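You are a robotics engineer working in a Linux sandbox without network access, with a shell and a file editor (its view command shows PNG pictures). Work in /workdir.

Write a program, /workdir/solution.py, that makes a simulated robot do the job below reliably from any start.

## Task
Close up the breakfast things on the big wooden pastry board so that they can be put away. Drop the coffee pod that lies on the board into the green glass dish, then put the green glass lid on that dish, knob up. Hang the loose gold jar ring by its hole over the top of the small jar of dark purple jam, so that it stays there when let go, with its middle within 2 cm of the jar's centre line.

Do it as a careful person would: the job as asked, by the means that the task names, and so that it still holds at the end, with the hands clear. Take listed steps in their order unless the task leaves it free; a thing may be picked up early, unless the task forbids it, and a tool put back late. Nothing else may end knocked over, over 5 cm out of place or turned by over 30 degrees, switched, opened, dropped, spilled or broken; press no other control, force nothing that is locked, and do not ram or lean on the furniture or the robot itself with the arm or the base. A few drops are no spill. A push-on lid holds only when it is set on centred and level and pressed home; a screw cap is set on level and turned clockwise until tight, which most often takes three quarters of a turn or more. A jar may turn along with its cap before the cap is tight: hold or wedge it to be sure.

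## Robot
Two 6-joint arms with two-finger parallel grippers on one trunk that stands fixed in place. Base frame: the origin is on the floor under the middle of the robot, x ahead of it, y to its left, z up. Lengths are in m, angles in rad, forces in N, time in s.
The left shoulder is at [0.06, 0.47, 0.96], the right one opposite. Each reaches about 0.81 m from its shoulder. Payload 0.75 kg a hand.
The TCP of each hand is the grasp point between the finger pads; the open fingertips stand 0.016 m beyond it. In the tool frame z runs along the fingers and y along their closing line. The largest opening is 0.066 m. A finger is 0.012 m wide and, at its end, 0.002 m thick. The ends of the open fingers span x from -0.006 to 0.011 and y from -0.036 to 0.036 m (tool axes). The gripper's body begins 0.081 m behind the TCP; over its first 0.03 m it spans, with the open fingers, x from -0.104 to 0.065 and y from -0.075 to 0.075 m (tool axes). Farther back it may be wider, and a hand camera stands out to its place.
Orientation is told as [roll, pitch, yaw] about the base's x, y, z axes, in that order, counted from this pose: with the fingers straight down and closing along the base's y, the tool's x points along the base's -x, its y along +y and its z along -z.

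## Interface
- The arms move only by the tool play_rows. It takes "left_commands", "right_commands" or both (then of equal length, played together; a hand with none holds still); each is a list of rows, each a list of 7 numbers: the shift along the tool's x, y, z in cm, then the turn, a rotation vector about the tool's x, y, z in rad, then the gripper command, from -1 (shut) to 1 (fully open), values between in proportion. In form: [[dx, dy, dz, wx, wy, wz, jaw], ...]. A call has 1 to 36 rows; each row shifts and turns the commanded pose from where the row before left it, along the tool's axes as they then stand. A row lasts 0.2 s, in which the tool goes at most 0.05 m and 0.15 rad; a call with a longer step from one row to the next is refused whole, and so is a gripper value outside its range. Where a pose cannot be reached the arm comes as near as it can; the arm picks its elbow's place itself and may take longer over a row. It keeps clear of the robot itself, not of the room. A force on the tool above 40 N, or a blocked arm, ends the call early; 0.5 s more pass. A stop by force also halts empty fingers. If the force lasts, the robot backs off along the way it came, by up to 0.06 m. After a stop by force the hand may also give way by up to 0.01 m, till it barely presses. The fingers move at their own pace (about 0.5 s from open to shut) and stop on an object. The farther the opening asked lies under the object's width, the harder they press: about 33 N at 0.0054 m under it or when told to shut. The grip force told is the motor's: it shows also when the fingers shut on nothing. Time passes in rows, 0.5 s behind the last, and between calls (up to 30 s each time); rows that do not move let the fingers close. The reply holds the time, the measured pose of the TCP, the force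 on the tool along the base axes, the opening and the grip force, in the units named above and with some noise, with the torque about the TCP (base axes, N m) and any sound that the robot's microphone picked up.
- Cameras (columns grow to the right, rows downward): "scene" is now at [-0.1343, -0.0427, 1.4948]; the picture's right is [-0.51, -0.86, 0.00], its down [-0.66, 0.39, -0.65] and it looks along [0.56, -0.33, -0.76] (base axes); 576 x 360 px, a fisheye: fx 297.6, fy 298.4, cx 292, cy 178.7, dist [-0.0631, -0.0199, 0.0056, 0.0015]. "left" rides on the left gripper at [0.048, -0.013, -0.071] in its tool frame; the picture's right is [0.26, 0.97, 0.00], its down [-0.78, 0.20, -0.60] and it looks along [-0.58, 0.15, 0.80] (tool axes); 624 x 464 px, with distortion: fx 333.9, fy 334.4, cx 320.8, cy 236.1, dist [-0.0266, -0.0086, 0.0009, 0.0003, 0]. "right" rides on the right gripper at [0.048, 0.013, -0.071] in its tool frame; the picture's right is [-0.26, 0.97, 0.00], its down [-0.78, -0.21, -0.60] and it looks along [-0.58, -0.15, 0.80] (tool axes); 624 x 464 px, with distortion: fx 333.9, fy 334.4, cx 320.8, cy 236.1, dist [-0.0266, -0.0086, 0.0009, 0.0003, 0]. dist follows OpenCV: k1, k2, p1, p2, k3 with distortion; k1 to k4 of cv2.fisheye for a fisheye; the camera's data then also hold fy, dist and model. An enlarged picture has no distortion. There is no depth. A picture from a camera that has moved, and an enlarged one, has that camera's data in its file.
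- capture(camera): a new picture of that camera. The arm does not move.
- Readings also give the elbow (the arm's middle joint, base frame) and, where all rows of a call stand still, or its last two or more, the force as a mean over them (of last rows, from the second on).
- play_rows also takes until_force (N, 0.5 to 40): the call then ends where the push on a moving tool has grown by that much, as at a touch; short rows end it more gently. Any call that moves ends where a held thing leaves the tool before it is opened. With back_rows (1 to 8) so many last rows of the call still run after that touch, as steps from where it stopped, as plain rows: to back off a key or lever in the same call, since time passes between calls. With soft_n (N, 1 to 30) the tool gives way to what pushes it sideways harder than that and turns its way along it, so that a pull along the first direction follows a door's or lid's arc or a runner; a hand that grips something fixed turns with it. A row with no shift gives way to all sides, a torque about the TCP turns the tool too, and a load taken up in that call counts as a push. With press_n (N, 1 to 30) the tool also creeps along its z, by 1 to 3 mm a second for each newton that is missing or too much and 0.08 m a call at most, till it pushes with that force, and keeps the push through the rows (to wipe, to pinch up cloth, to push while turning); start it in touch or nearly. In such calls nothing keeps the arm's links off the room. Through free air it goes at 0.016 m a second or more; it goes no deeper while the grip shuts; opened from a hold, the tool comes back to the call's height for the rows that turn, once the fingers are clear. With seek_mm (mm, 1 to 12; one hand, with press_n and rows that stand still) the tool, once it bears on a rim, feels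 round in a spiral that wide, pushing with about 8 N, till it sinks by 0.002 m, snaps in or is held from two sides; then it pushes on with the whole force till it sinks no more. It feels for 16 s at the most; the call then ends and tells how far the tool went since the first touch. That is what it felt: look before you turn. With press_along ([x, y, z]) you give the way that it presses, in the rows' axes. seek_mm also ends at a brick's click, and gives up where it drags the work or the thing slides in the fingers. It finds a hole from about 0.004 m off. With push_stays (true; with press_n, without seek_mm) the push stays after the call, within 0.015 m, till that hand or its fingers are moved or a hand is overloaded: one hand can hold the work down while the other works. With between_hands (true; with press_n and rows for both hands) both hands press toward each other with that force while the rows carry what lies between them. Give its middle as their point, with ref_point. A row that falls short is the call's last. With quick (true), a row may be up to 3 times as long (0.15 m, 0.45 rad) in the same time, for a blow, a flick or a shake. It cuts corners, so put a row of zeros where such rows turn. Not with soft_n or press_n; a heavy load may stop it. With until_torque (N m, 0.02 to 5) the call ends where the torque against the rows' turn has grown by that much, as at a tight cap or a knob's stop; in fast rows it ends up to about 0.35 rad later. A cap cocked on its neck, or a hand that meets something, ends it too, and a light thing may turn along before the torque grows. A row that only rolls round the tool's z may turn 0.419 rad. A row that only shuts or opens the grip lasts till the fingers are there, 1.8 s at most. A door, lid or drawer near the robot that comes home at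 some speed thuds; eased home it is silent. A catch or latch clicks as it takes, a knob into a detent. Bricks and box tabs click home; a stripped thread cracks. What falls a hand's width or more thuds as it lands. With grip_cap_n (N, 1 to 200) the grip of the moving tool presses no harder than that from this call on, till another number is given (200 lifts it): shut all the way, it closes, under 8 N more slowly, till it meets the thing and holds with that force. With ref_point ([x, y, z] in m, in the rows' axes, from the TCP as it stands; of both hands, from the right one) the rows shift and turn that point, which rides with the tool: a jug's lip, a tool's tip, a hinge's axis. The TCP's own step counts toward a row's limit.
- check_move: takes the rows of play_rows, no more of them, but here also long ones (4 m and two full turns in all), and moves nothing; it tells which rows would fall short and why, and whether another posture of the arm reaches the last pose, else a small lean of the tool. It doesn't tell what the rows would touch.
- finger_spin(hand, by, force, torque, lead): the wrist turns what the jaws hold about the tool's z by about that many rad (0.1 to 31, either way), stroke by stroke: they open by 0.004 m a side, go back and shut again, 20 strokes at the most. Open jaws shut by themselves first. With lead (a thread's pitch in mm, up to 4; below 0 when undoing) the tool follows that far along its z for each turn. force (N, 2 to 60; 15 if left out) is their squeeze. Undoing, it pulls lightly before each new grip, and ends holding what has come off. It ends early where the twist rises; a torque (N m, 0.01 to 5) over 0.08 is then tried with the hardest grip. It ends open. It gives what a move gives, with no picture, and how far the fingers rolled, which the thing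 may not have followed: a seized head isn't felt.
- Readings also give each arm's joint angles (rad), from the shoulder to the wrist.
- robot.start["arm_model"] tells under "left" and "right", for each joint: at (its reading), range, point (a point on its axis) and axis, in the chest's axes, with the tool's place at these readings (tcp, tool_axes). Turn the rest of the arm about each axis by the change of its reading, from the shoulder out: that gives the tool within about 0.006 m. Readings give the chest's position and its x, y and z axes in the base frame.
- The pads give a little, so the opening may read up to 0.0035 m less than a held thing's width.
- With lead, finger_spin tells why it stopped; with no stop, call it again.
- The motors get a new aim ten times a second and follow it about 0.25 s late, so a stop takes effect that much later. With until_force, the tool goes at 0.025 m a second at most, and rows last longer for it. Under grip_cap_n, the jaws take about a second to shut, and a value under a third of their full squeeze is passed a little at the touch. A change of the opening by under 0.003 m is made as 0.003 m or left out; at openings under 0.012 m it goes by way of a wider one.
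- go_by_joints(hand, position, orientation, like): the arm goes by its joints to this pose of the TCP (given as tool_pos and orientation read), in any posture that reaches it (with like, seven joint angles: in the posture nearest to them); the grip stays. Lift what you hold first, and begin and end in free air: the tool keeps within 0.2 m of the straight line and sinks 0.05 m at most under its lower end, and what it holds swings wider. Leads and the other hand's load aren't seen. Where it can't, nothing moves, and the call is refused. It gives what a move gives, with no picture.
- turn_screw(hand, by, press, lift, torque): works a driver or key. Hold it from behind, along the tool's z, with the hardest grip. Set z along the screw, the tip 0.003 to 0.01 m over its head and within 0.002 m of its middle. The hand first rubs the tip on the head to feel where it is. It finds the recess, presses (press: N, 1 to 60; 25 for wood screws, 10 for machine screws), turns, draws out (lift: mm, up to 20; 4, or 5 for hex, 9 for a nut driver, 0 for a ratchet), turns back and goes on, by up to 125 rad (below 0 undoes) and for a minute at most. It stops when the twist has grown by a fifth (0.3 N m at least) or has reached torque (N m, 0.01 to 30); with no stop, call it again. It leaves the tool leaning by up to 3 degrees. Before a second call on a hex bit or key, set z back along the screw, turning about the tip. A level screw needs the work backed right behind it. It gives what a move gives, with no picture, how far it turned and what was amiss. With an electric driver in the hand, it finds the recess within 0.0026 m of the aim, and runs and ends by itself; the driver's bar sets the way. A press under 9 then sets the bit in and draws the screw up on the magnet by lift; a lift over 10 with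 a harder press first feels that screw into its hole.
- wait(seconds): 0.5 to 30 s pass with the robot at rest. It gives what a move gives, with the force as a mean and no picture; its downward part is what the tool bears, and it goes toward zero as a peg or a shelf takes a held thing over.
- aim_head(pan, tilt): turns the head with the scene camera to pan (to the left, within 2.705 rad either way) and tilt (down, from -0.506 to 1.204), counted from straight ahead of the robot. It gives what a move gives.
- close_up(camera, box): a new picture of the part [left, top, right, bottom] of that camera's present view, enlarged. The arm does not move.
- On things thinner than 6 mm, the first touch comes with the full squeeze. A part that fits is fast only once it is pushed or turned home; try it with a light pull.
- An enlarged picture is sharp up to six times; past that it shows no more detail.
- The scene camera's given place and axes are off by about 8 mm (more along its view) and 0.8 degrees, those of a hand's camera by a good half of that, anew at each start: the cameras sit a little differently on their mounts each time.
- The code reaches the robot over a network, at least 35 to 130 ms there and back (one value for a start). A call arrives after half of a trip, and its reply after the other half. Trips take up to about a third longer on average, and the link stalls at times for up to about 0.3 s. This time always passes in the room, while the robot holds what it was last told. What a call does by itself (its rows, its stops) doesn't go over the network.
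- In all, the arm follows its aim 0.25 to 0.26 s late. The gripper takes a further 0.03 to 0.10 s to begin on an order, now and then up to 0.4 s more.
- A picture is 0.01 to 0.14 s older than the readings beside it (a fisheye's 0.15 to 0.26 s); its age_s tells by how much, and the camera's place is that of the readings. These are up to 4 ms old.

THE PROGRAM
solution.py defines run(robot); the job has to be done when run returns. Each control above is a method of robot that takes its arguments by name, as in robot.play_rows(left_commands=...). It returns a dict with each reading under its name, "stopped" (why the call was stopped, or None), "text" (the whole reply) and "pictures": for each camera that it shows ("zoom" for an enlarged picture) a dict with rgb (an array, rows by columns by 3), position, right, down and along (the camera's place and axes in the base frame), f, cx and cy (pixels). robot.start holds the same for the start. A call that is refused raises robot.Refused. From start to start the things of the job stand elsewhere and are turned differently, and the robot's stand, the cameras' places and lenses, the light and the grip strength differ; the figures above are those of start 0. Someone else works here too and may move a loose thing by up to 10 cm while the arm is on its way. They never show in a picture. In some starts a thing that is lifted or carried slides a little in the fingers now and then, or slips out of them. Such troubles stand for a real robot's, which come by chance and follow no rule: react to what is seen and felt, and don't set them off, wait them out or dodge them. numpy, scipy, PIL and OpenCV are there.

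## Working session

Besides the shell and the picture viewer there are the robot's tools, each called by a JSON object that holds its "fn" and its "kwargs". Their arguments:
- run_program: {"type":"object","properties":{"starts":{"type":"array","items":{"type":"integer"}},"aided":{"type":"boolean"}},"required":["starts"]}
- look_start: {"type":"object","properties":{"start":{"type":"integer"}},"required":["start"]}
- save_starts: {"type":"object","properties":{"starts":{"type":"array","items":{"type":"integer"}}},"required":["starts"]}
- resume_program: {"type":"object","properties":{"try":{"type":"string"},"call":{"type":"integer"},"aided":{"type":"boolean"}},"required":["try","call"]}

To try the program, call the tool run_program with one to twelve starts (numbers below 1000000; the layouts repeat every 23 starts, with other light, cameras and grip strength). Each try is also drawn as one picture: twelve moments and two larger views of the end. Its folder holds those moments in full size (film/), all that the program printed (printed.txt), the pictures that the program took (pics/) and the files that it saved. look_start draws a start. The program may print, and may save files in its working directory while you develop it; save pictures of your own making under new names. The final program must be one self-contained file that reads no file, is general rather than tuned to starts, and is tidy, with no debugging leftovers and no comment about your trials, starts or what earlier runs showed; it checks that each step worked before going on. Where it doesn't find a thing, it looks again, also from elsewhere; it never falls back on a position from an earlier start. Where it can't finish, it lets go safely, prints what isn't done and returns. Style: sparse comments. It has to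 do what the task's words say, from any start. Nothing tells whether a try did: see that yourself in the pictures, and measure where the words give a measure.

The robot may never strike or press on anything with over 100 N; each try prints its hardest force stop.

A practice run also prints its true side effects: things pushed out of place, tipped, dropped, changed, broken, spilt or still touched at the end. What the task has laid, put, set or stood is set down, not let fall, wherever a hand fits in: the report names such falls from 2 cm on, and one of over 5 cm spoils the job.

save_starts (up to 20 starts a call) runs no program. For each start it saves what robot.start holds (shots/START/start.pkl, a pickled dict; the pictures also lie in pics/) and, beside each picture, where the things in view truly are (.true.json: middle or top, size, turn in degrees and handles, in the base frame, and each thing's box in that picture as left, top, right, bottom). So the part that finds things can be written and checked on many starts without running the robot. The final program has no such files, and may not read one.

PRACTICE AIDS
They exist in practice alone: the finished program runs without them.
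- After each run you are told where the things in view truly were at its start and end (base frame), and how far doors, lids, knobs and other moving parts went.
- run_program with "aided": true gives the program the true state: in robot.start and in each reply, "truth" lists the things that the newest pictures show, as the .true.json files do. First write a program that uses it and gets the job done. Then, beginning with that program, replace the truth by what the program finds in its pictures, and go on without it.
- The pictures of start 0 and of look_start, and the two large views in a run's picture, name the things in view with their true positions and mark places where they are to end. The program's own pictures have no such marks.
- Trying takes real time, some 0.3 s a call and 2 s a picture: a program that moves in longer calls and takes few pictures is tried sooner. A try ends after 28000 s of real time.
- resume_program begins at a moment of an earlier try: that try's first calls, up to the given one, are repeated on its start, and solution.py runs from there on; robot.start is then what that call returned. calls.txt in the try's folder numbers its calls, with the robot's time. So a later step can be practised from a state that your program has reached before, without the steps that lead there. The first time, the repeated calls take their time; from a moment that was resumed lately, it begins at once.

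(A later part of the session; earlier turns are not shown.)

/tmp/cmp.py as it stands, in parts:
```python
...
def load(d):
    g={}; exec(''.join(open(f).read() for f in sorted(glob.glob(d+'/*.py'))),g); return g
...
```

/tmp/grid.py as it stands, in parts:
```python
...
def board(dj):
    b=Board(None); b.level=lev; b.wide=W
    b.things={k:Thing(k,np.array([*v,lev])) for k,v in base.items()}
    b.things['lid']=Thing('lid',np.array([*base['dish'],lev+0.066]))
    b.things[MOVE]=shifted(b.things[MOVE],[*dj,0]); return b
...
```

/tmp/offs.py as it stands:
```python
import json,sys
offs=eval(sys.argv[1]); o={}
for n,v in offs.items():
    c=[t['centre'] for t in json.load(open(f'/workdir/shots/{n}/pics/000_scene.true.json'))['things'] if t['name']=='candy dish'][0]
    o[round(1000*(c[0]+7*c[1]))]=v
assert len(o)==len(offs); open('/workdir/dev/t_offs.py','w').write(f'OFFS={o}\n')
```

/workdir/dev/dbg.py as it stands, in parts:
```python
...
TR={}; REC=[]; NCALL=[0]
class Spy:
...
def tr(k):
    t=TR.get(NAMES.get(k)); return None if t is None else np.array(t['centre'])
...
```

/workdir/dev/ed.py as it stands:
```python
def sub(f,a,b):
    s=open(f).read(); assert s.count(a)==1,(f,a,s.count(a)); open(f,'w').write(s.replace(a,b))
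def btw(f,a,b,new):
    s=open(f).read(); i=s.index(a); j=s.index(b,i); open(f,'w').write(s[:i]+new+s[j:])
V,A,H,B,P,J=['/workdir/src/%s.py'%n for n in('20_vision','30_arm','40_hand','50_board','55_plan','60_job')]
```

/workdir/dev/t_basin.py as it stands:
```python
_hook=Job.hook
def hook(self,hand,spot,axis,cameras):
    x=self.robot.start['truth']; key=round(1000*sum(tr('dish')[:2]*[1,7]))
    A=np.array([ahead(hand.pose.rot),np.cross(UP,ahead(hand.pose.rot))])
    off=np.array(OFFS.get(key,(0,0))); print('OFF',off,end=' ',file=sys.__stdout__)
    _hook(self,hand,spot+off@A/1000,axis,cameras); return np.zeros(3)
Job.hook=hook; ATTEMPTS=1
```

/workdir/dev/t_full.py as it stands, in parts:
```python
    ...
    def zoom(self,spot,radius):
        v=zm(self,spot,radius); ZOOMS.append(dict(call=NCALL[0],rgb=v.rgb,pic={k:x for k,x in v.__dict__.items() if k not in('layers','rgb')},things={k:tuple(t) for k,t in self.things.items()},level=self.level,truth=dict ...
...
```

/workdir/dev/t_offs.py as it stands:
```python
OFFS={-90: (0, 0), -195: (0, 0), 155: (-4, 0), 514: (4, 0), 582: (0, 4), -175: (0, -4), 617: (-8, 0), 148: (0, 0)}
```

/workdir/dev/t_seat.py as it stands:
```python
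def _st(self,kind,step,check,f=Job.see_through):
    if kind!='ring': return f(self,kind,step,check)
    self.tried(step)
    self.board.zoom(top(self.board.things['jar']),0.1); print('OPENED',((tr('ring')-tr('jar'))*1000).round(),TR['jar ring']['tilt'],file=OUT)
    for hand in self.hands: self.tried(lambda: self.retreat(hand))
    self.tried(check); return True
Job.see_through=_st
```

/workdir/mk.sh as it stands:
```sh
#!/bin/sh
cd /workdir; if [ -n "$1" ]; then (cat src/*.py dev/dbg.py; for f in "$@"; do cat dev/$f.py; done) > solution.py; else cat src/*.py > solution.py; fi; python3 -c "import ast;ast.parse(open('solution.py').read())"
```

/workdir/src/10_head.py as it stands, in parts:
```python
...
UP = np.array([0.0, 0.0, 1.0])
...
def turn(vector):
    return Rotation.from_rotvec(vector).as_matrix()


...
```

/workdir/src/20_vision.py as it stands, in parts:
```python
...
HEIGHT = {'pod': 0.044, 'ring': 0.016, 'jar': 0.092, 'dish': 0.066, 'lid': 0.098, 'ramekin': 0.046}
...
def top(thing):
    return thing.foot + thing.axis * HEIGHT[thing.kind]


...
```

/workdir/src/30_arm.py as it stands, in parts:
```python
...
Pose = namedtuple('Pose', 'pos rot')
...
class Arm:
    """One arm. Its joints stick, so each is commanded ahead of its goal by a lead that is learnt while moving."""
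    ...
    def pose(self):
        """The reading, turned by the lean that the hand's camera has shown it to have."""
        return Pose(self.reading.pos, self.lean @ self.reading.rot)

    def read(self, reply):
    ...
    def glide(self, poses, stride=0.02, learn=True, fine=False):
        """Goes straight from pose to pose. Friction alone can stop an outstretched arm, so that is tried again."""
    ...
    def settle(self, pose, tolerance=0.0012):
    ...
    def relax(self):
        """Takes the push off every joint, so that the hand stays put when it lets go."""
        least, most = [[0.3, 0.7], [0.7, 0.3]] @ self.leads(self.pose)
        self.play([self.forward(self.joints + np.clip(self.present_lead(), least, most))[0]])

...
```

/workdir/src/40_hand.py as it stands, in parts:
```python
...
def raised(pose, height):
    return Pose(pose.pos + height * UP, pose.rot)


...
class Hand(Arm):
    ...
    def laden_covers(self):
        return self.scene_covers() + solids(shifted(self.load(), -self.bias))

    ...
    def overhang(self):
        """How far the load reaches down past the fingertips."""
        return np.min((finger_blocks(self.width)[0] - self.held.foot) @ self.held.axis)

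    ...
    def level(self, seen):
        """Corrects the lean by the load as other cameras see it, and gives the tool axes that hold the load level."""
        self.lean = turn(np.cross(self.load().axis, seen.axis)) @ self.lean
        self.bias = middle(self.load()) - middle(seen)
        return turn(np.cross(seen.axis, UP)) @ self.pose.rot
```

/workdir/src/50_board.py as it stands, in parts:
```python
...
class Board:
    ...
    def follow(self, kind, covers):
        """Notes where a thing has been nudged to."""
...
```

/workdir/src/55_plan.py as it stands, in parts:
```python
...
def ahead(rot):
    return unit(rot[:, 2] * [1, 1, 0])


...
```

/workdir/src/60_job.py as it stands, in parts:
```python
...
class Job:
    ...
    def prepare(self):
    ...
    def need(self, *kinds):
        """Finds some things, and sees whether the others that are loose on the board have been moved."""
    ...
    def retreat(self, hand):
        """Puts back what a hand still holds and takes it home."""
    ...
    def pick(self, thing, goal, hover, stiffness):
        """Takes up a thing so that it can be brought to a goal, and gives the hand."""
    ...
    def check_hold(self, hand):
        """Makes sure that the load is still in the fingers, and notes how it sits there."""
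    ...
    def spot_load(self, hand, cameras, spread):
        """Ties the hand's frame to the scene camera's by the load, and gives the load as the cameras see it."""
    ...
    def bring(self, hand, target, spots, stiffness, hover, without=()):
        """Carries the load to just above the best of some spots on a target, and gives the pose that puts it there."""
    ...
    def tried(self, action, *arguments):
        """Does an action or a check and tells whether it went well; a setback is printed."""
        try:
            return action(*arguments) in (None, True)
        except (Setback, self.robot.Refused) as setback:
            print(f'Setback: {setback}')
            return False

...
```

{"fn": "run_program", "kwargs": {"starts": [0,2,5,6,8,10,12,19], "aided": true}}

```text
start 0: the program ran to its end; ended at 68 s after 73 calls; force stops 0; side effects: none; picture: runs/075_start0/film.png
truly, at the start (base frame, m): coffee pod middle [0.485, 0.135, 0.956], turned 0.0 degrees; candy dish middle [0.505, -0.085, 0.967], turned 0.0 degrees; candy dish lid middle [0.505, -0.235, 0.983], turned 0.0 degrees; jar ring middle [0.487, 0.04, 0.942], turned 0.0 degrees; preserve jar middle [0.58, 0.03, 0.98], turned 0.0 degrees
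truly, at the end (base frame, m): coffee pod middle [0.485, 0.135, 0.956], turned 0.0 degrees; candy dish middle [0.505, -0.085, 0.967], turned 0.0 degrees; candy dish lid middle [0.505, -0.235, 0.983], turned 0.0 degrees; jar ring middle [0.573, 0.046, 1.023], turned -11.0 degrees; preserve jar middle [0.58, 0.03, 0.98], turned 0.0 degrees
truly, parts that move: island top drawer slides from 0 (shut) to 410 (open) mm: 0 at the start, 0 to 0 on the way, 0 at the end
o6.6 o7.0 OFF [0 0] -5,0,-3|17 e 0,0,0 t56 b0.74; END [-7. 16. 43.] 44 | [ 4. -2. 47.] 33 0.46
Done

start 2: the program ran to its end; ended at 67 s after 61 calls; force stops 0; side effects: none; picture: runs/075_start2/film.png
truly, at the start (base frame, m): coffee pod middle [0.38, 0.135, 0.956], turned 0.0 degrees; candy dish middle [0.4, -0.085, 0.967], turned 0.0 degrees; candy dish lid middle [0.4, -0.235, 0.983], turned 0.0 degrees; jar ring middle [0.382, 0.04, 0.942], turned 0.0 degrees; preserve jar middle [0.475, 0.03, 0.98], turned 0.0 degrees; ramekin middle [0.47, 0.145, 0.957], turned 0.0 degrees
truly, at the end (base frame, m): coffee pod middle [0.38, 0.135, 0.956], turned 0.0 degrees; candy dish middle [0.4, -0.085, 0.967], turned 0.0 degrees; candy dish lid middle [0.4, -0.235, 0.983], turned 0.0 degrees; jar ring middle [0.386, 0.035, 0.942], turned 9.0 degrees; preserve jar middle [0.475, 0.03, 0.98], turned 0.0 degrees; ramekin middle [0.47, 0.145, 0.957], turned 0.0 degrees
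truly, parts that move: island top drawer slides from 0 (shut) to 410 (open) mm: 0 at the start, 0 to 0 on the way, 0 at the end
o7.0 SB 45 the ring has slid to the ends of the fingers
END [-89.   5. -38.] 0 | None
Not done

start 5: the program ran to its end; ended at 67 s after 77 calls; force stops 0; side effects: none; picture: runs/075_start5/film.png
truly, at the start (base frame, m): coffee pod middle [0.38, 0.185, 0.956], turned 0.0 degrees; candy dish middle [0.4, -0.035, 0.967], turned 0.0 degrees; candy dish lid middle [0.4, -0.185, 0.983], turned 0.0 degrees; jar ring middle [0.382, 0.09, 0.942], turned 0.0 degrees; preserve jar middle [0.475, 0.08, 0.98], turned 0.0 degrees; ramekin middle [0.47, 0.195, 0.957], turned 0.0 degrees
truly, at the end (base frame, m): coffee pod middle [0.378, 0.186, 0.956], turned 1.0 degrees; candy dish middle [0.4, -0.035, 0.967], turned 0.0 degrees; candy dish lid middle [0.4, -0.185, 0.983], turned 0.0 degrees; jar ring middle [0.431, 0.162, 0.967], turned 41.0 degrees; preserve jar middle [0.473, 0.073, 0.98], turned -4.0 degrees; ramekin middle [0.47, 0.195, 0.957], turned 0.0 degrees
truly, parts that move: island top drawer slides from 0 (shut) to 410 (open) mm: 0 at the start, 0 to 0 on the way, 0 at the end
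o6.8 o6.9 OFF [-4  0] -9,2,-4|17 e 0,0,0 t42 b0.71; END [-42.  89. -13.] 123 | None
Not done

start 6: the program ran to its end; ended at 66 s after 80 calls; force stops 0; side effects: none; picture: runs/075_start6/film.png
truly, at the start (base frame, m): coffee pod middle [0.389, 0.235, 0.956], turned 0.0 degrees; candy dish middle [0.409, 0.015, 0.967], turned 0.0 degrees; candy dish lid middle [0.409, -0.135, 0.983], turned 0.0 degrees; jar ring middle [0.391, 0.14, 0.942], turned 0.0 degrees; preserve jar middle [0.484, 0.13, 0.98], turned 0.0 degrees; ramekin middle [0.479, 0.245, 0.957], turned 0.0 degrees
truly, at the end (base frame, m): coffee pod middle [0.389, 0.235, 0.956], turned 0.0 degrees; candy dish middle [0.409, 0.015, 0.967], turned 0.0 degrees; candy dish lid middle [0.409, -0.135, 0.983], turned 0.0 degrees; jar ring middle [0.486, 0.134, 1.027], turned 23.0 degrees; preserve jar middle [0.484, 0.13, 0.98], turned 0.0 degrees; ramekin middle [0.479, 0.245, 0.957], turned 0.0 degrees
truly, parts that move: island top drawer slides from 0 (shut) to 410 (open) mm: 0 at the start, 0 to 0 on the way, 0 at the end
o6.4 o6.5 OFF [4 0] 0,3,3|5 e 0,0,0 t44 b0.63; END [ 2.  4. 47.] 17 | [ 3. -1. 46.] 22 0.70
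Done

start 8: the program ran to its end; ended at 71 s after 79 calls; force stops 0; side effects: none; picture: runs/075_start8/film.png
truly, at the start (base frame, m): coffee pod middle [0.457, 0.235, 0.956], turned 0.0 degrees; candy dish middle [0.477, 0.015, 0.967], turned 0.0 degrees; candy dish lid middle [0.477, -0.135, 0.983], turned 0.0 degrees; jar ring middle [0.459, 0.14, 0.942], turned 0.0 degrees; preserve jar middle [0.552, 0.13, 0.98], turned 0.0 degrees; ramekin middle [0.547, 0.245, 0.957], turned 0.0 degrees
truly, at the end (base frame, m): coffee pod middle [0.457, 0.235, 0.956], turned 0.0 degrees; candy dish middle [0.477, 0.015, 0.967], turned 0.0 degrees; candy dish lid middle [0.477, -0.135, 0.983], turned 0.0 degrees; jar ring middle [0.6, 0.203, 0.962], turned 2.0 degrees; preserve jar middle [0.552, 0.13, 0.98], turned 0.0 degrees; ramekin middle [0.547, 0.245, 0.957], turned 0.0 degrees
truly, parts that move: island top drawer slides from 0 (shut) to 410 (open) mm: 0 at the start, 0 to 0 on the way, 0 at the end
o9.4 o9.7 OFF [0 4] -6,7,3|17 e 0,0,0 t42 b0.77; END [ 48.  73. -18.] 132 | None
Not done

start 10: the program ran to its end; ended at 71 s after 80 calls; force stops 0; side effects: none; picture: runs/075_start10/film.png
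truly, at the start (base frame, m): coffee pod middle [0.4, 0.135, 0.956], turned 0.0 degrees; candy dish middle [0.42, -0.085, 0.967], turned 0.0 degrees; candy dish lid middle [0.42, -0.235, 0.983], turned 0.0 degrees; jar ring middle [0.402, 0.04, 0.942], turned 0.0 degrees; preserve jar middle [0.495, 0.03, 0.98], turned 0.0 degrees; ramekin middle [0.49, 0.145, 0.957], turned 0.0 degrees
truly, at the end (base frame, m): coffee pod middle [0.4, 0.135, 0.956], turned 0.0 degrees; candy dish middle [0.42, -0.085, 0.967], turned 0.0 degrees; candy dish lid middle [0.42, -0.235, 0.983], turned 0.0 degrees; jar ring middle [0.484, 0.037, 1.024], turned 27.0 degrees; preserve jar middle [0.495, 0.03, 0.98], turned 0.0 degrees; ramekin middle [0.49, 0.145, 0.957], turned 0.0 degrees
truly, parts that move: island top drawer slides from 0 (shut) to 410 (open) mm: 0 at the start, 0 to 0 on the way, 0 at the end
o8.2 o8.0 OFF [ 0 -4] -5,0,0|13 e 0,0,0 t42 b0.80; END [-11.   7.  44.] 40 | [-11.   6.  42.] 41 0.83
Done

start 12: the program ran to its end; ended at 74 s after 87 calls; force stops 0; side effects: none; picture: runs/075_start12/film.png
truly, at the start (base frame, m): coffee pod middle [0.555, 0.226, 0.956], turned 0.0 degrees; candy dish middle [0.575, 0.006, 0.967], turned 0.0 degrees; candy dish lid middle [0.575, -0.144, 0.983], turned 0.0 degrees; jar ring middle [0.557, 0.131, 0.942], turned 0.0 degrees; preserve jar middle [0.65, 0.121, 0.98], turned 0.0 degrees
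truly, at the end (base frame, m): coffee pod middle [0.555, 0.226, 0.956], turned 0.0 degrees; candy dish middle [0.575, 0.006, 0.967], turned 0.0 degrees; candy dish lid middle [0.575, -0.144, 0.983], turned 0.0 degrees; jar ring middle [0.631, 0.127, 1.021], turned -79.0 degrees; preserve jar middle [0.65, 0.121, 0.98], turned 0.0 degrees
truly, parts that move: island top drawer slides from 0 (shut) to 410 (open) mm: 0 at the start, 0 to 0 on the way, 0 at the end
o10.0 o10.2 OFF [-8  0] -14,-3,-3|17 e 0,0,0 t64 b0.24; END [-19.   6.  41.] 52 | [-0.  3. 46.] 16 0.45
Done

start 19: the program ran to its end; ended at 71 s after 79 calls; force stops 0; side effects: none; picture: runs/075_start19/film.png
truly, at the start (base frame, m): coffee pod middle [0.555, 0.159, 0.956], turned 0.0 degrees; candy dish middle [0.575, -0.061, 0.967], turned 0.0 degrees; candy dish lid middle [0.575, -0.211, 0.983], turned 0.0 degrees; jar ring middle [0.557, 0.064, 0.942], turned 0.0 degrees; preserve jar middle [0.65, 0.054, 0.98], turned 0.0 degrees
truly, at the end (base frame, m): coffee pod middle [0.555, 0.159, 0.956], turned 0.0 degrees; candy dish middle [0.575, -0.061, 0.967], turned 0.0 degrees; candy dish lid middle [0.575, -0.211, 0.983], turned 0.0 degrees; jar ring middle [0.642, 0.051, 1.025], turned -15.0 degrees; preserve jar middle [0.647, 0.045, 0.98], turned -1.0 degrees
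truly, parts that move: island top drawer slides from 0 (shut) to 410 (open) mm: 0 at the start, 0 to 0 on the way, 0 at the end
o0.5 o1.1 OFF [0 0] -6,0,-4|18 e 0,0,0 t67 b0.47; END [-5.  6. 45.] 37 | [ 1.  4. 44.] 40 0.47
Done
```

```bash
cd /workdir; cat >> dev/t_basin.py <<'EOF'
def rel_state(job,h,A):
    job.board.zoom(top(job.board.things['jar']),0.1)
    print('> %d,%d,%d|%d'%(*(A@((tr('ring')-tr('jar'))*1000-[1,0,54])).round(),TR['jar ring']['tilt']),end=' ',file=sys.__stdout__)
_lg0=Job.let_go; _gl0=Arm.glide; AFTER=[]
def let_go0(self,hand):
    A=np.array([ahead(hand.pose.rot),np.cross(UP,ahead(hand.pose.rot)),UP])
    _lg0(self,hand); rel_state(self,hand,A); AFTER[:]=[(self,hand,A)]*2
def glide0(s,*a,**k):
    _gl0(s,*a,**k)
    if AFTER: rel_state(*AFTER.pop())
Job.let_go=let_go0; Arm.glide=glide0
EOF
python3 /tmp/offs.py "{0:(0,0),2:(2,0),5:(2,0),8:(2,-2),10:(2,0),12:(2,0)}"; ./mk.sh t_full t_only t_basin t_offs
```

```text
(no output)
```

{"fn": "run_program", "kwargs": {"starts": [0,2,5,8,10,12], "aided": true}}

```text
start 0: the program ran to its end; ended at 71 s after 77 calls; force stops 0; side effects: none; picture: runs/076_start0/film.png
truly, at the start (base frame, m): coffee pod middle [0.485, 0.135, 0.956], turned 0.0 degrees; candy dish middle [0.505, -0.085, 0.967], turned 0.0 degrees; candy dish lid middle [0.505, -0.235, 0.983], turned 0.0 degrees; jar ring middle [0.487, 0.04, 0.942], turned 0.0 degrees; preserve jar middle [0.58, 0.03, 0.98], turned 0.0 degrees
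truly, at the end (base frame, m): coffee pod middle [0.485, 0.135, 0.956], turned 0.0 degrees; candy dish middle [0.505, -0.085, 0.967], turned 0.0 degrees; candy dish lid middle [0.505, -0.235, 0.983], turned 0.0 degrees; jar ring middle [0.5, 0.082, 0.942], turned 82.0 degrees; preserve jar middle [0.58, 0.03, 0.98], turned 0.0 degrees
truly, parts that move: island top drawer slides from 0 (shut) to 410 (open) mm: 0 at the start, 0 to 0 on the way, 0 at the end
o7.3 o7.8 OFF [0 0] -5,0,-4|18 e 0,0,0 t57 b0.73; > -17,-1,-11|44 > -30,-16,-26|72 > -78,-56,-92|180 END [-80.  52. -38.] 180 | None
Not done

start 2: the program ran to its end; ended at 74 s after 79 calls; force stops 0; side effects: none; picture: runs/076_start2/film.png
truly, at the start (base frame, m): coffee pod middle [0.38, 0.135, 0.956], turned 0.0 degrees; candy dish middle [0.4, -0.085, 0.967], turned 0.0 degrees; candy dish lid middle [0.4, -0.235, 0.983], turned 0.0 degrees; jar ring middle [0.382, 0.04, 0.942], turned 0.0 degrees; preserve jar middle [0.475, 0.03, 0.98], turned 0.0 degrees; ramekin middle [0.47, 0.145, 0.957], turned 0.0 degrees
truly, at the end (base frame, m): coffee pod middle [0.38, 0.135, 0.956], turned 0.0 degrees; candy dish middle [0.4, -0.085, 0.967], turned 0.0 degrees; candy dish lid middle [0.4, -0.235, 0.983], turned 0.0 degrees; jar ring middle [0.435, 0.112, 0.968], turned 44.0 degrees; preserve jar middle [0.478, 0.026, 0.98], turned -7.0 degrees; ramekin middle [0.47, 0.145, 0.957], turned 0.0 degrees
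truly, parts that move: island top drawer slides from 0 (shut) to 410 (open) mm: 0 at the start, 0 to 0 on the way, 0 at the end
o6.9 o6.7 OFF [2 0] -5,2,-3|17 e 0,0,0 t41 b0.81; > -19,19,-23|64 > -95,15,-66|121 > -95,15,-66|121 END [-43.  86. -12.] 121 | None
Not done

start 5: the program ran to its end; ended at 72 s after 85 calls; force stops 0; side effects: none; picture: runs/076_start5/film.png
truly, at the start (base frame, m): coffee pod middle [0.38, 0.185, 0.956], turned 0.0 degrees; candy dish middle [0.4, -0.035, 0.967], turned 0.0 degrees; candy dish lid middle [0.4, -0.185, 0.983], turned 0.0 degrees; jar ring middle [0.382, 0.09, 0.942], turned 0.0 degrees; preserve jar middle [0.475, 0.08, 0.98], turned 0.0 degrees; ramekin middle [0.47, 0.195, 0.957], turned 0.0 degrees
truly, at the end (base frame, m): coffee pod middle [0.38, 0.185, 0.956], turned 0.0 degrees; candy dish middle [0.4, -0.035, 0.967], turned 0.0 degrees; candy dish lid middle [0.4, -0.185, 0.983], turned 0.0 degrees; jar ring middle [0.474, 0.084, 1.027], turned 18.0 degrees; preserve jar middle [0.475, 0.08, 0.98], turned 0.0 degrees; ramekin middle [0.47, 0.195, 0.957], turned 0.0 degrees
truly, parts that move: island top drawer slides from 0 (shut) to 410 (open) mm: 0 at the start, 0 to 0 on the way, 0 at the end
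o8.5 o8.5 OFF [2 0] -4,1,-4|13 e 0,0,0 t42 b0.70; > -4,1,-7|18 > -4,1,-7|18 > -4,1,-7|18 END [-1.  4. 47.] 18 | [-4.  3. 48.] 20 0.85
Done

start 8: the program ran to its end; ended at 69 s after 80 calls; force stops 0; side effects: none; picture: runs/076_start8/film.png
truly, at the start (base frame, m): coffee pod middle [0.457, 0.235, 0.956], turned 0.0 degrees; candy dish middle [0.477, 0.015, 0.967], turned 0.0 degrees; candy dish lid middle [0.477, -0.135, 0.983], turned 0.0 degrees; jar ring middle [0.459, 0.14, 0.942], turned 0.0 degrees; preserve jar middle [0.552, 0.13, 0.98], turned 0.0 degrees; ramekin middle [0.547, 0.245, 0.957], turned 0.0 degrees
truly, at the end (base frame, m): coffee pod middle [0.457, 0.235, 0.956], turned 0.0 degrees; candy dish middle [0.477, 0.015, 0.967], turned 0.0 degrees; candy dish lid middle [0.477, -0.135, 0.983], turned 0.0 degrees; jar ring middle [0.542, 0.135, 1.024], turned 44.0 degrees; preserve jar middle [0.552, 0.13, 0.98], turned 0.0 degrees; ramekin middle [0.547, 0.245, 0.957], turned 0.0 degrees
truly, parts that move: island top drawer slides from 0 (shut) to 410 (open) mm: 0 at the start, 0 to 0 on the way, 0 at the end
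o8.8 o8.4 OFF [ 2 -2] -3,1,-2|17 e 0,0,0 t41 b0.76; > -12,-3,-10|38 > -12,-3,-10|38 > -12,-3,-10|38 END [-10.   5.  44.] 38 | [-10.   4.  42.] 37 0.82
Done

start 10: the program ran to its end; ended at 66 s after 77 calls; force stops 0; side effects: none; picture: runs/076_start10/film.png
truly, at the start (base frame, m): coffee pod middle [0.4, 0.135, 0.956], turned 0.0 degrees; candy dish middle [0.42, -0.085, 0.967], turned 0.0 degrees; candy dish lid middle [0.42, -0.235, 0.983], turned 0.0 degrees; jar ring middle [0.402, 0.04, 0.942], turned 0.0 degrees; preserve jar middle [0.495, 0.03, 0.98], turned 0.0 degrees; ramekin middle [0.49, 0.145, 0.957], turned 0.0 degrees
truly, at the end (base frame, m): coffee pod middle [0.4, 0.135, 0.956], turned 0.0 degrees; candy dish middle [0.42, -0.085, 0.967], turned 0.0 degrees; candy dish lid middle [0.42, -0.235, 0.983], turned 0.0 degrees; jar ring middle [0.535, 0.118, 0.964], turned -71.0 degrees; preserve jar middle [0.494, 0.029, 0.98], turned 0.0 degrees; ramekin middle [0.49, 0.145, 0.957], turned 0.0 degrees
truly, parts that move: island top drawer slides from 0 (shut) to 410 (open) mm: 0 at the start, 0 to 0 on the way, 0 at the end
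o6.6 o6.7 OFF [2 0] -4,2,-2|17 e 0,0,0 t41 b0.80; > -21,9,-13|52 > -45,86,-70|123 > -45,86,-70|123 END [ 41.  89. -16.] 123 | None
Not done

start 12: the program ran to its end; ended at 66 s after 68 calls; force stops 0; side effects: none; picture: runs/076_start12/film.png
truly, at the start (base frame, m): coffee pod middle [0.555, 0.226, 0.956], turned 0.0 degrees; candy dish middle [0.575, 0.006, 0.967], turned 0.0 degrees; candy dish lid middle [0.575, -0.144, 0.983], turned 0.0 degrees; jar ring middle [0.557, 0.131, 0.942], turned 0.0 degrees; preserve jar middle [0.65, 0.121, 0.98], turned 0.0 degrees
truly, at the end (base frame, m): coffee pod middle [0.555, 0.226, 0.956], turned 0.0 degrees; candy dish middle [0.575, 0.006, 0.967], turned 0.0 degrees; candy dish lid middle [0.575, -0.144, 0.983], turned 0.0 degrees; jar ring middle [0.57, 0.135, 0.942], turned 28.0 degrees; preserve jar middle [0.65, 0.121, 0.98], turned 0.0 degrees
truly, parts that move: island top drawer slides from 0 (shut) to 410 (open) mm: 0 at the start, 0 to 0 on the way, 0 at the end
o7.4 SB 47 the ring has slid to the ends of the fingers
> -76,32,-92|0 > -76,32,-92|0 > -76,32,-92|0 END [-80.  14. -38.] 0 | None
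Not done
```

```bash
cd /workdir; ls -tr dev/t_*.py | tr '\n' ' '; echo; grep -n -i -E "tilt|slant|pitch|cant|tip" dev/t_ins.py dev/t_seat.py dev/t_s[2-8].py dev/t_x?.py dev/t_j*.py dev/t_ring*.py | grep -v "\['tilt'\]" | cut -c1-190 | head -30; ls bak
```

```text
dev/t_grip.py dev/t_ring.py dev/t_ring2.py dev/t_ring3.py dev/t_lid.py dev/t_lid2.py dev/t_data.py dev/t_move.py dev/t_r1.py dev/t_all.py dev/t_x1.py dev/t_x2.py dev/t_x3.py dev/t_ins.py dev/t_cr.py dev/t_j1.py dev/t_s2.py dev/t_seat.py dev/t_j2.py dev/t_s3.py dev/t_s4.py dev/t_s5.py dev/t_s6.py dev/t_s7.py dev/t_sb.py dev/t_s8.py dev/t_jam.py dev/t_look.py dev/t_fault.py dev/t_fullv.py dev/t_exp.py dev/t_drop.py dev/t_only.py dev/t_reach.py dev/t_full.py dev/t_basin.py dev/t_offs.py 
dev/t_s2.py:5:    def at(tilt,aside,depth):
dev/t_s2.py:6:        rot=turn(tilt*np.cross(UP,out))@level
dev/t_s2.py:7:        return Pose(spot+hand.bias+aside*out+(R*np.sin(tilt)-depth)*UP-rot@hand.held.foot,rot)
dev/t_s4.py:5:    def at(tilt,aside,fore,depth):
dev/t_s4.py:6:        rot=turn(tilt*np.cross(UP,out))@level
dev/t_s4.py:7:        return Pose(spot+hand.bias+(aside*out+fore*fw)/1000+(R*np.sin(tilt)-depth/1000)*UP-rot@free.foot,rot)
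dev/t_s5.py:5:    def at(tilt,aside,fore,depth):
dev/t_s5.py:6:        rot=turn(tilt*np.cross(UP,out))@level
dev/t_s5.py:7:        return Pose(spot+hand.bias+(aside*out+fore*fw)/1000+(R*np.sin(tilt)-depth/1000)*UP-rot@free.foot,rot)
dev/t_s6.py:5:    def at(tilt,aside,fore,depth):
dev/t_s6.py:6:        rot=turn(tilt*np.cross(UP,out))@level
dev/t_s6.py:7:        return Pose(spot+hand.bias+(aside*out+fore*fw)/1000+(R*np.sin(tilt)-depth/1000)*UP-rot@free.foot,rot)
dev/t_s6.py:25:    tip=np.array([0.008,0,0.016])
dev/t_s6.py:37:        P=lambda q: Pose(q-level@tip,level)
dev/t_s6.py:40:        e=placed(tip,hand.pose)-p; Z('T',f'tip {e@h*1000:.0f},{e[2]*1000:.0f}')
dev/t_s7.py:18:    def at(tilt,aside,fore,depth):
dev/t_s7.py:19:        rot=turn(tilt*np.cross(UP,out))@level
dev/t_s7.py:20:        return Pose(spot+hand.bias+(aside*out+fore*fw)/1000+(R*np.sin(tilt)-depth/1000)*UP-rot@free.foot,rot)
dev/t_ring.py:4:    robot.aim_head(pan=0.0,tilt=0.75)
solution_065.py
solution_073.py
solution_074.py
src_068
src_074
src_onedge
```

```bash
cd /workdir; cut -c1-220 dev/t_s2.py | head -24; echo ...; cut -c1-220 dev/t_s7.py | sed -n '14,40p'; for r in $(grep -l "def at(tilt" runs/*/solution.py | cut -d/ -f2); do echo -n "$r "; done
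```

```text
OUT=sys.stdout
def _seat(self,hand,spot,level,cameras):
    out=unit(-np.sign(hand.held.foot[1])*level[:,1]*[1,1,0]); fw=ahead(level); F=np.array([out,fw,UP])*1000; j0=tr('jar'); R=0.032
    room=((finger_blocks(hand.width)[0]-hand.held.foot)@hand.held.axis).min()
    def at(tilt,aside,depth):
        rot=turn(tilt*np.cross(UP,out))@level
        return Pose(spot+hand.bias+aside*out+(R*np.sin(tilt)-depth)*UP-rot@hand.held.foot,rot)
    def T(n):
        self.check_hold(hand); self.board.zoom(spot,0.1); r=F@(tr('ring')-tr('jar')-[0.0022,-0.0004,0.054]); l=hand.load(); e=F@(l.foot-hand.bias-spot); a=F@l.axis*0.0573
        return f"{n}({r[0]:.0f},{r[1]:.0f},{r[2]:.0f}|{TR['jar ring']['tilt']} e {e[0]:.0f},{e[1]:.0f},{e[2]:.0f}|{a[0]:.0f},{a[1]:.0f})"
    def go(*st): hand.glide([at(*s) for s in st],0.002,learn=False)
    th=0.16; d=min(room-0.0015,0.007); o=[f'w{hand.width*1000:.1f} room{room*1000:.1f} t{ang(level)[0]:.0f}']
    hand.settle(at(th,0.004,-0.006),0.0012); self.check_hold(hand)
    for c in cameras: self.spot_load(hand,c,0.005)
    o.append(T('H'))
    for i in range(3):
        go((th,0.004,d)); l=hand.load(); low=(l.foot-hand.bias-spot)[2]-R*np.linalg.norm(l.axis[:2])
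        if low<-d+0.002: break
        d+=0.001
    o.append(T(f'D{i}'))
    go((th,-0.005,d)); o.append(T('P'))
    go((0,-0.005,d)); o.append(T('L'))
    print(*o,'jar',(tr('jar')-j0)[:2]*1000,file=OUT)
Job.seat=_seat
...
GRIPS['ring']=GRIPS['ring']._replace(release=0.03)
def _seat(self,hand,spot,level,cameras):
    out=unit(np.sign(hand.held.foot[1])*level[:,1]*[1,1,0]); fw=ahead(level); F=np.array([out,fw,UP])*1000; R=0.032
    room=((finger_blocks(hand.width)[0]-hand.held.foot)@hand.held.axis).min()
    def at(tilt,aside,fore,depth):
        rot=turn(tilt*np.cross(UP,out))@level
        return Pose(spot+hand.bias+(aside*out+fore*fw)/1000+(R*np.sin(tilt)-depth/1000)*UP-rot@free.foot,rot)
    def fmt(l):
        e=F@(l.foot-spot); a=F@l.axis*0.0573; return f"{e[0]:.0f},{e[1]:.0f},{e[2]:.0f}|{a[0]:.0f},{a[1]:.0f}"
    def T(n):
        self.check_hold(hand); l=shifted(hand.load(),-hand.bias)
        v=cameras[-1].zoom(middle(l),0.1); w=v.track(l,0.004,(0.001,0.001,0.005,0.05),hand.scene_covers()+self.board.hiding(l,v.eye,'jar'))
        r=F@(tr('ring')-tr('jar')-[0.0018,0.0012,0.054]); j=F@(tr('jar')-j0); t=TR['jar ring']['tilt']
        print(f"{n} {r[0]:.0f},{r[1]:.0f},{r[2]:.0f}|{t} e {fmt(l)} w {fmt(w)} j {j[0]:.0f},{j[1]:.0f}",file=OUT); return r[2]+32*np.sin(t/57.3)
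    def go(*st): hand.glide([at(*s) for s in st],0.002,learn=False)
    print(f'w{hand.width*1000:.1f} room{room*1000:.1f} t{ang(level)[0]:.0f}',file=OUT)
    th=0.3
    for k in range(4):
        j0=tr('jar'); free=hand.held
        level=turn(np.cross(level@free.axis,UP))@level
        hand.settle(at(th,7,0,-6),0.002); self.check_hold(hand); free=hand.held
        for c in cameras: self.spot_load(hand,c,0.005)
        hand.settle(at(th,7,0,7),0.0015,0.004)
        go((th,1,0,7),(th,-2,4,7),(th,-5,-4,7),(th,-7,2,7),(th,-9,0,7)); T('P')
        go((0.1,-11,0,6),(0,-12,0,6),(0,-12,0,7)); h=T('L')
        if (k>=1 and h<-1.5) or k==3: break
        hand.relax(); hand.glide([raised(hand.pose,0.018)],0.003,learn=False); self.check_hold(hand)
045_start1 045_start12 045_start19 045_start3 045_start4 045_start6 048_start1 048_start12 048_start19 048_start3 048_start4 048_start6 049_start1 049_start12 049_start19 049_start3 049_start4 049_start6 050_start1 050_start12 050_start19 050_start3 050_start4 050_start6 051_start1 051_start12 051_start19 051_start3 051_start4 051_start6 
```

```bash
cd /workdir; cp -r src bak/src_hang; cp bak/src_074/* src/; cat > dev/t_exp.py <<'EOF'
import sys
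def shoe(self,hand,spot,cameras,th,wig):
    def at(fore,height,left=0):
        a=ahead(rot); return Pose(spot+hand.bias+height*UP+fore*a+left*np.cross(UP,a)-rot@hand.held.foot,rot)
    d=0.032*th
    for hover,spread in ((0.010,0.012),(0.003,0.005)):
        rot=hand.level(self.spot_load(hand,cameras,spread)); rot=turn(th*np.cross(ahead(rot),UP))@rot
        hand.settle(at(-0.006,hover+d),0.0025)
    depth=np.clip(hand.overhang(),0.005,0.008)
    def T():
        self.board.zoom(spot,0.1); A=np.array([ahead(rot),np.cross(UP,ahead(rot)),UP])
        print('%d,%d,%d|%d'%(*(A@((tr('ring')-tr('jar'))*1000-[2,0,54])).round(),TR['jar ring']['tilt']),end=' ',file=OUT)
    hand.glide([at(-0.006,d-0.003)],0.0015,learn=False,fine=True); T()
    hand.glide([at(0.003,d-0.003)],0.001,learn=False,fine=True); T()
    hand.glide([at(f,h,wig*s) for f,h,s in zip(np.linspace(0.003,0.005,7),np.linspace(d-0.003,-depth,7),[1,-1,1,-1,1,-1,0])],0.001,learn=False,fine=True)
    hand.relax(); ring=self.spot_load(hand,cameras,0.005); T()
    return (ring.foot-spot)[2]+np.array([-1,1])*dip(ring.axis)
VARS=[(0.17,0),(0.11,0.002)]*2
def ring_exp(self):
    jar, ring = self.need('jar', 'ring')
    spot = top(jar) + HEIGHT['ring'] / 2 * UP
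    hand = self.pick(ring, spot, 0.04, 150)
    free = next(other for other in self.hands if other is not hand)
    cameras = [self.board, free] if self.tried(self.take_post,free,jar) and self.tried(self.align,free,jar) else [self.board]
    self.bring(hand, 'jar', [(0, spot)], 300, 0.035, ['jar'])
    for v in VARS:
        j0=tr('jar'); y0=TR['preserve jar']['yaw']; print(v[0],end=' ',file=OUT)
        lowest, highest = shoe(self,hand, top(jar), cameras,*v)
        print('h%.0f j%d y%d'%(highest*1000,np.linalg.norm(tr('jar')-j0)*1000,TR['preserve jar']['yaw']-y0),file=OUT)
        hand.glide([raised(hand.pose, 0.012 - lowest)], 0.003, learn=False)
        self.check_hold(hand)
        jar = self.board.follow('jar', hand.laden_covers())
def run(robot):
    global VERB,OUT
    OUT=sys.stdout; sys.stdout=open('log.txt','w'); VERB=False
    job=Job(Spy(robot)); job.prepare()
    for _ in range(2):
        try: ring_exp(job); break
        except Setback as e:
            print(str(e)[:60],file=OUT)
            for h in job.hands: job.retreat(h)
    sys.stdout=OUT
EOF
./mk.sh t_exp
```

```text
(no output)
```

{"fn": "run_program", "kwargs": {"starts": [2,8,132,134,0], "aided": true}}

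```text
start 2: the program ran to its end; ended at 227 s after 223 calls; force stops 0; side effects: jar band is still touched; picture: runs/077_start2/film.png
truly, at the start (base frame, m): coffee pod middle [0.38, 0.135, 0.956], turned 0.0 degrees; candy dish middle [0.4, -0.085, 0.967], turned 0.0 degrees; candy dish lid middle [0.4, -0.235, 0.983], turned 0.0 degrees; jar ring middle [0.382, 0.04, 0.942], turned 0.0 degrees; preserve jar middle [0.475, 0.03, 0.98], turned 0.0 degrees; ramekin middle [0.47, 0.145, 0.957], turned 0.0 degrees
truly, at the end (base frame, m): coffee pod middle [0.38, 0.135, 0.956], turned 0.0 degrees; candy dish middle [0.4, -0.085, 0.967], turned 0.0 degrees; candy dish lid middle [0.4, -0.235, 0.983], turned 0.0 degrees; jar ring middle [0.486, 0.011, 1.052], turned -21.0 degrees; preserve jar middle [0.486, 0.011, 0.98], turned 11.0 degrees; ramekin middle [0.47, 0.145, 0.957], turned 0.0 degrees; pastry board middle [0.72, -0.048, 0.922], turned -1.0 degrees
truly, parts that move: island top drawer slides from 0 (shut) to 410 (open) mm: 0 at the start, 0 to 0 on the way, 0 at the end
0.17 -6,0,0|11 -4,1,1|12 -3,-1,2|14 h9 j6 y4
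0.11 -7,0,0|7 -1,-1,1|9 -1,-2,-3|11 h3 j5 y3
0.17 -7,1,2|11 -2,-1,2|13 -2,-2,-3|14 h4 j4 y1
the ring has slid to the ends of the fingers
0.17 -7,0,5|11 0,1,7|12 2,2,2|3 h9 j0 y0
0.11 -6,1,0|7 -1,0,1|8 -1,-1,1|9 h7 j4 y3
0.17 -7,1,4|11 -1,-2,4|12 -2,-3,-4|13 h3 j1 y0
0.11 -7,-1,0|7 -2,0,1|9 -3,-1,-4|11 h2 j0 y0

start 8: the program ran to its end; ended at 105 s after 120 calls; force stops 0; side effects: jar band is still touched; picture: runs/077_start8/film.png
truly, at the start (base frame, m): coffee pod middle [0.457, 0.235, 0.956], turned 0.0 degrees; candy dish middle [0.477, 0.015, 0.967], turned 0.0 degrees; candy dish lid middle [0.477, -0.135, 0.983], turned 0.0 degrees; jar ring middle [0.459, 0.14, 0.942], turned 0.0 degrees; preserve jar middle [0.552, 0.13, 0.98], turned 0.0 degrees; ramekin middle [0.547, 0.245, 0.957], turned 0.0 degrees
truly, at the end (base frame, m): coffee pod middle [0.457, 0.235, 0.956], turned 0.0 degrees; candy dish middle [0.477, 0.015, 0.967], turned 0.0 degrees; candy dish lid middle [0.477, -0.135, 0.983], turned 0.0 degrees; jar ring middle [0.563, 0.12, 1.052], turned -32.0 degrees; preserve jar middle [0.56, 0.122, 0.98], turned -12.0 degrees; ramekin middle [0.547, 0.245, 0.957], turned 0.0 degrees; pastry board middle [0.797, 0.052, 0.922], turned -1.0 degrees
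truly, parts that move: island top drawer slides from 0 (shut) to 410 (open) mm: 0 at the start, 0 to 0 on the way, 0 at the end
0.17 -6,-2,2|11 -1,0,0|11 0,0,-5|12 h3 j3 y1
0.11 -5,0,1|7 0,-1,1|8 -1,-1,-3|8 h2 j5 y-3
0.17 -6,0,5|10 -1,0,1|11 3,-1,0|3 h7 j2 y-2
0.11 -7,-1,2|7 1,-1,1|7 0,0,-2|8 h2 j3 y-3

start 132: the program ran to its end; ended at 108 s after 102 calls; force stops 0; side effects: none; picture: runs/077_start132/film.png
truly, at the start (base frame, m): coffee pod middle [0.464, 0.135, 0.956], turned 0.0 degrees; candy dish middle [0.484, -0.085, 0.967], turned 0.0 degrees; candy dish lid middle [0.484, -0.235, 0.983], turned 0.0 degrees; jar ring middle [0.466, 0.04, 0.942], turned 0.0 degrees; preserve jar middle [0.559, 0.03, 0.98], turned 0.0 degrees
truly, at the end (base frame, m): coffee pod middle [0.464, 0.135, 0.956], turned 0.0 degrees; candy dish middle [0.484, -0.085, 0.967], turned 0.0 degrees; candy dish lid middle [0.484, -0.235, 0.983], turned 0.0 degrees; jar ring middle [0.46, 0.034, 0.942], turned -13.0 degrees; preserve jar middle [0.559, 0.03, 0.98], turned 0.0 degrees
truly, parts that move: island top drawer slides from 0 (shut) to 410 (open) mm: 0 at the start, 0 to 0 on the way, 0 at the end
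the ring has slid to the ends of the fingers
the ring has slid to the ends of the fingers

start 134: the program ran to its end; ended at 108 s after 124 calls; force stops 0; side effects: jar band is still touched; picture: runs/077_start134/film.png
truly, at the start (base frame, m): coffee pod middle [0.555, 0.159, 0.956], turned 0.0 degrees; candy dish middle [0.575, -0.061, 0.967], turned 0.0 degrees; candy dish lid middle [0.575, -0.211, 0.983], turned 0.0 degrees; jar ring middle [0.557, 0.064, 0.942], turned 0.0 degrees; preserve jar middle [0.65, 0.054, 0.98], turned 0.0 degrees
truly, at the end (base frame, m): coffee pod middle [0.555, 0.159, 0.956], turned 0.0 degrees; candy dish middle [0.575, -0.061, 0.967], turned 0.0 degrees; candy dish lid middle [0.575, -0.211, 0.983], turned 0.0 degrees; jar ring middle [0.66, 0.047, 1.056], turned -18.0 degrees; preserve jar middle [0.659, 0.046, 0.98], turned 2.0 degrees; ramekin middle [0.645, 0.169, 0.957], turned 0.0 degrees; pastry board middle [0.895, -0.024, 0.922], turned -1.0 degrees
truly, parts that move: island top drawer slides from 0 (shut) to 410 (open) mm: 0 at the start, 0 to 0 on the way, 0 at the end
0.17 -7,1,3|11 0,-1,9|17 -2,-2,-1|17 h8 j2 y-1
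0.11 -9,3,0|6 -1,-1,-1|12 -1,-1,-5|15 h2 j2 y0
0.17 -8,-1,1|11 -1,-1,4|17 -2,0,-1|18 h9 j4 y3
0.11 -7,0,1|7 0,0,2|12 -1,-1,-5|14 h3 j4 y-2

start 0: the program ran to its end; ended at 127 s after 131 calls; force stops 0; side effects: jar band is still touched; picture: runs/077_start0/film.png
truly, at the start (base frame, m): coffee pod middle [0.485, 0.135, 0.956], turned 0.0 degrees; candy dish middle [0.505, -0.085, 0.967], turned 0.0 degrees; candy dish lid middle [0.505, -0.235, 0.983], turned 0.0 degrees; jar ring middle [0.487, 0.04, 0.942], turned 0.0 degrees; preserve jar middle [0.58, 0.03, 0.98], turned 0.0 degrees
truly, at the end (base frame, m): coffee pod middle [0.485, 0.135, 0.956], turned 0.0 degrees; candy dish middle [0.505, -0.085, 0.967], turned 0.0 degrees; candy dish lid middle [0.505, -0.235, 0.983], turned 0.0 degrees; jar ring middle [0.583, 0.023, 1.055], turned -70.0 degrees; preserve jar middle [0.583, 0.023, 0.98], turned -1.0 degrees; ramekin middle [0.575, 0.145, 0.957], turned 0.0 degrees; pastry board middle [0.825, -0.048, 0.922], turned -1.0 degrees
truly, parts that move: island top drawer slides from 0 (shut) to 410 (open) mm: 0 at the start, 0 to 0 on the way, 0 at the end
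0.17 -8,-2,4|11 -4,-4,5|16 -7,-2,-3|16 h5 j0 y-1
0.11 -8,-3,-1|7 -2,-3,-2|13 -2,-3,-4|15 h3 j2 y2
0.17 -8,-4,1|12 -4,-6,4|16 -6,-3,-4|17 h5 j1 y0
0.11 -7,-3,3|8 -1,-3,2|13 -2,-2,-3|15 h5 j2 y-2
```

```bash
cd /workdir; python3 - <<'EOF'
exec(open('/workdir/dev/ed.py').read())
F='/workdir/dev/t_exp.py'
btw(F,"    hand.glide([at(-0.006,d-0.003)]","def ring_exp",'''    hand.glide([at(-0.006,d-0.003)],0.0015,learn=False,fine=True)
    if wig==0:
        hand.glide([at(0.002,d-0.004),at(0.003,-0.004)],0.001,learn=False,fine=True); T()
        f0,h0=0.003,-0.004
    else:
        hand.glide([at(0.002,d-0.004)],0.001,learn=False,fine=True); T()
        f0,h0=0.002,d-0.004
    r0=hand.pose.rot; fix=np.cross(hand.load().axis,UP); P=[]; depth=np.clip(hand.overhang()-0.001,0.004,0.006)
    for i,t in enumerate(np.linspace(0.1,1,10)):
        rot=turn(t*fix)@r0; P.append(at(f0+t*(0.004-f0),h0+min(1,1.5*t)*(-depth-h0),wig*(-1)**i*(i<9)))
    hand.glide(P,0.0015,learn=False)
    hand.relax(); ring=self.spot_load(hand,cameras,0.005); T()
    return (ring.foot-spot)[2]+np.array([-1,1])*dip(ring.axis)
VARS=[(0.12,0),(0.121,0.0015)]*2
''')
EOF
./mk.sh t_exp
```

```text
(no output)
```

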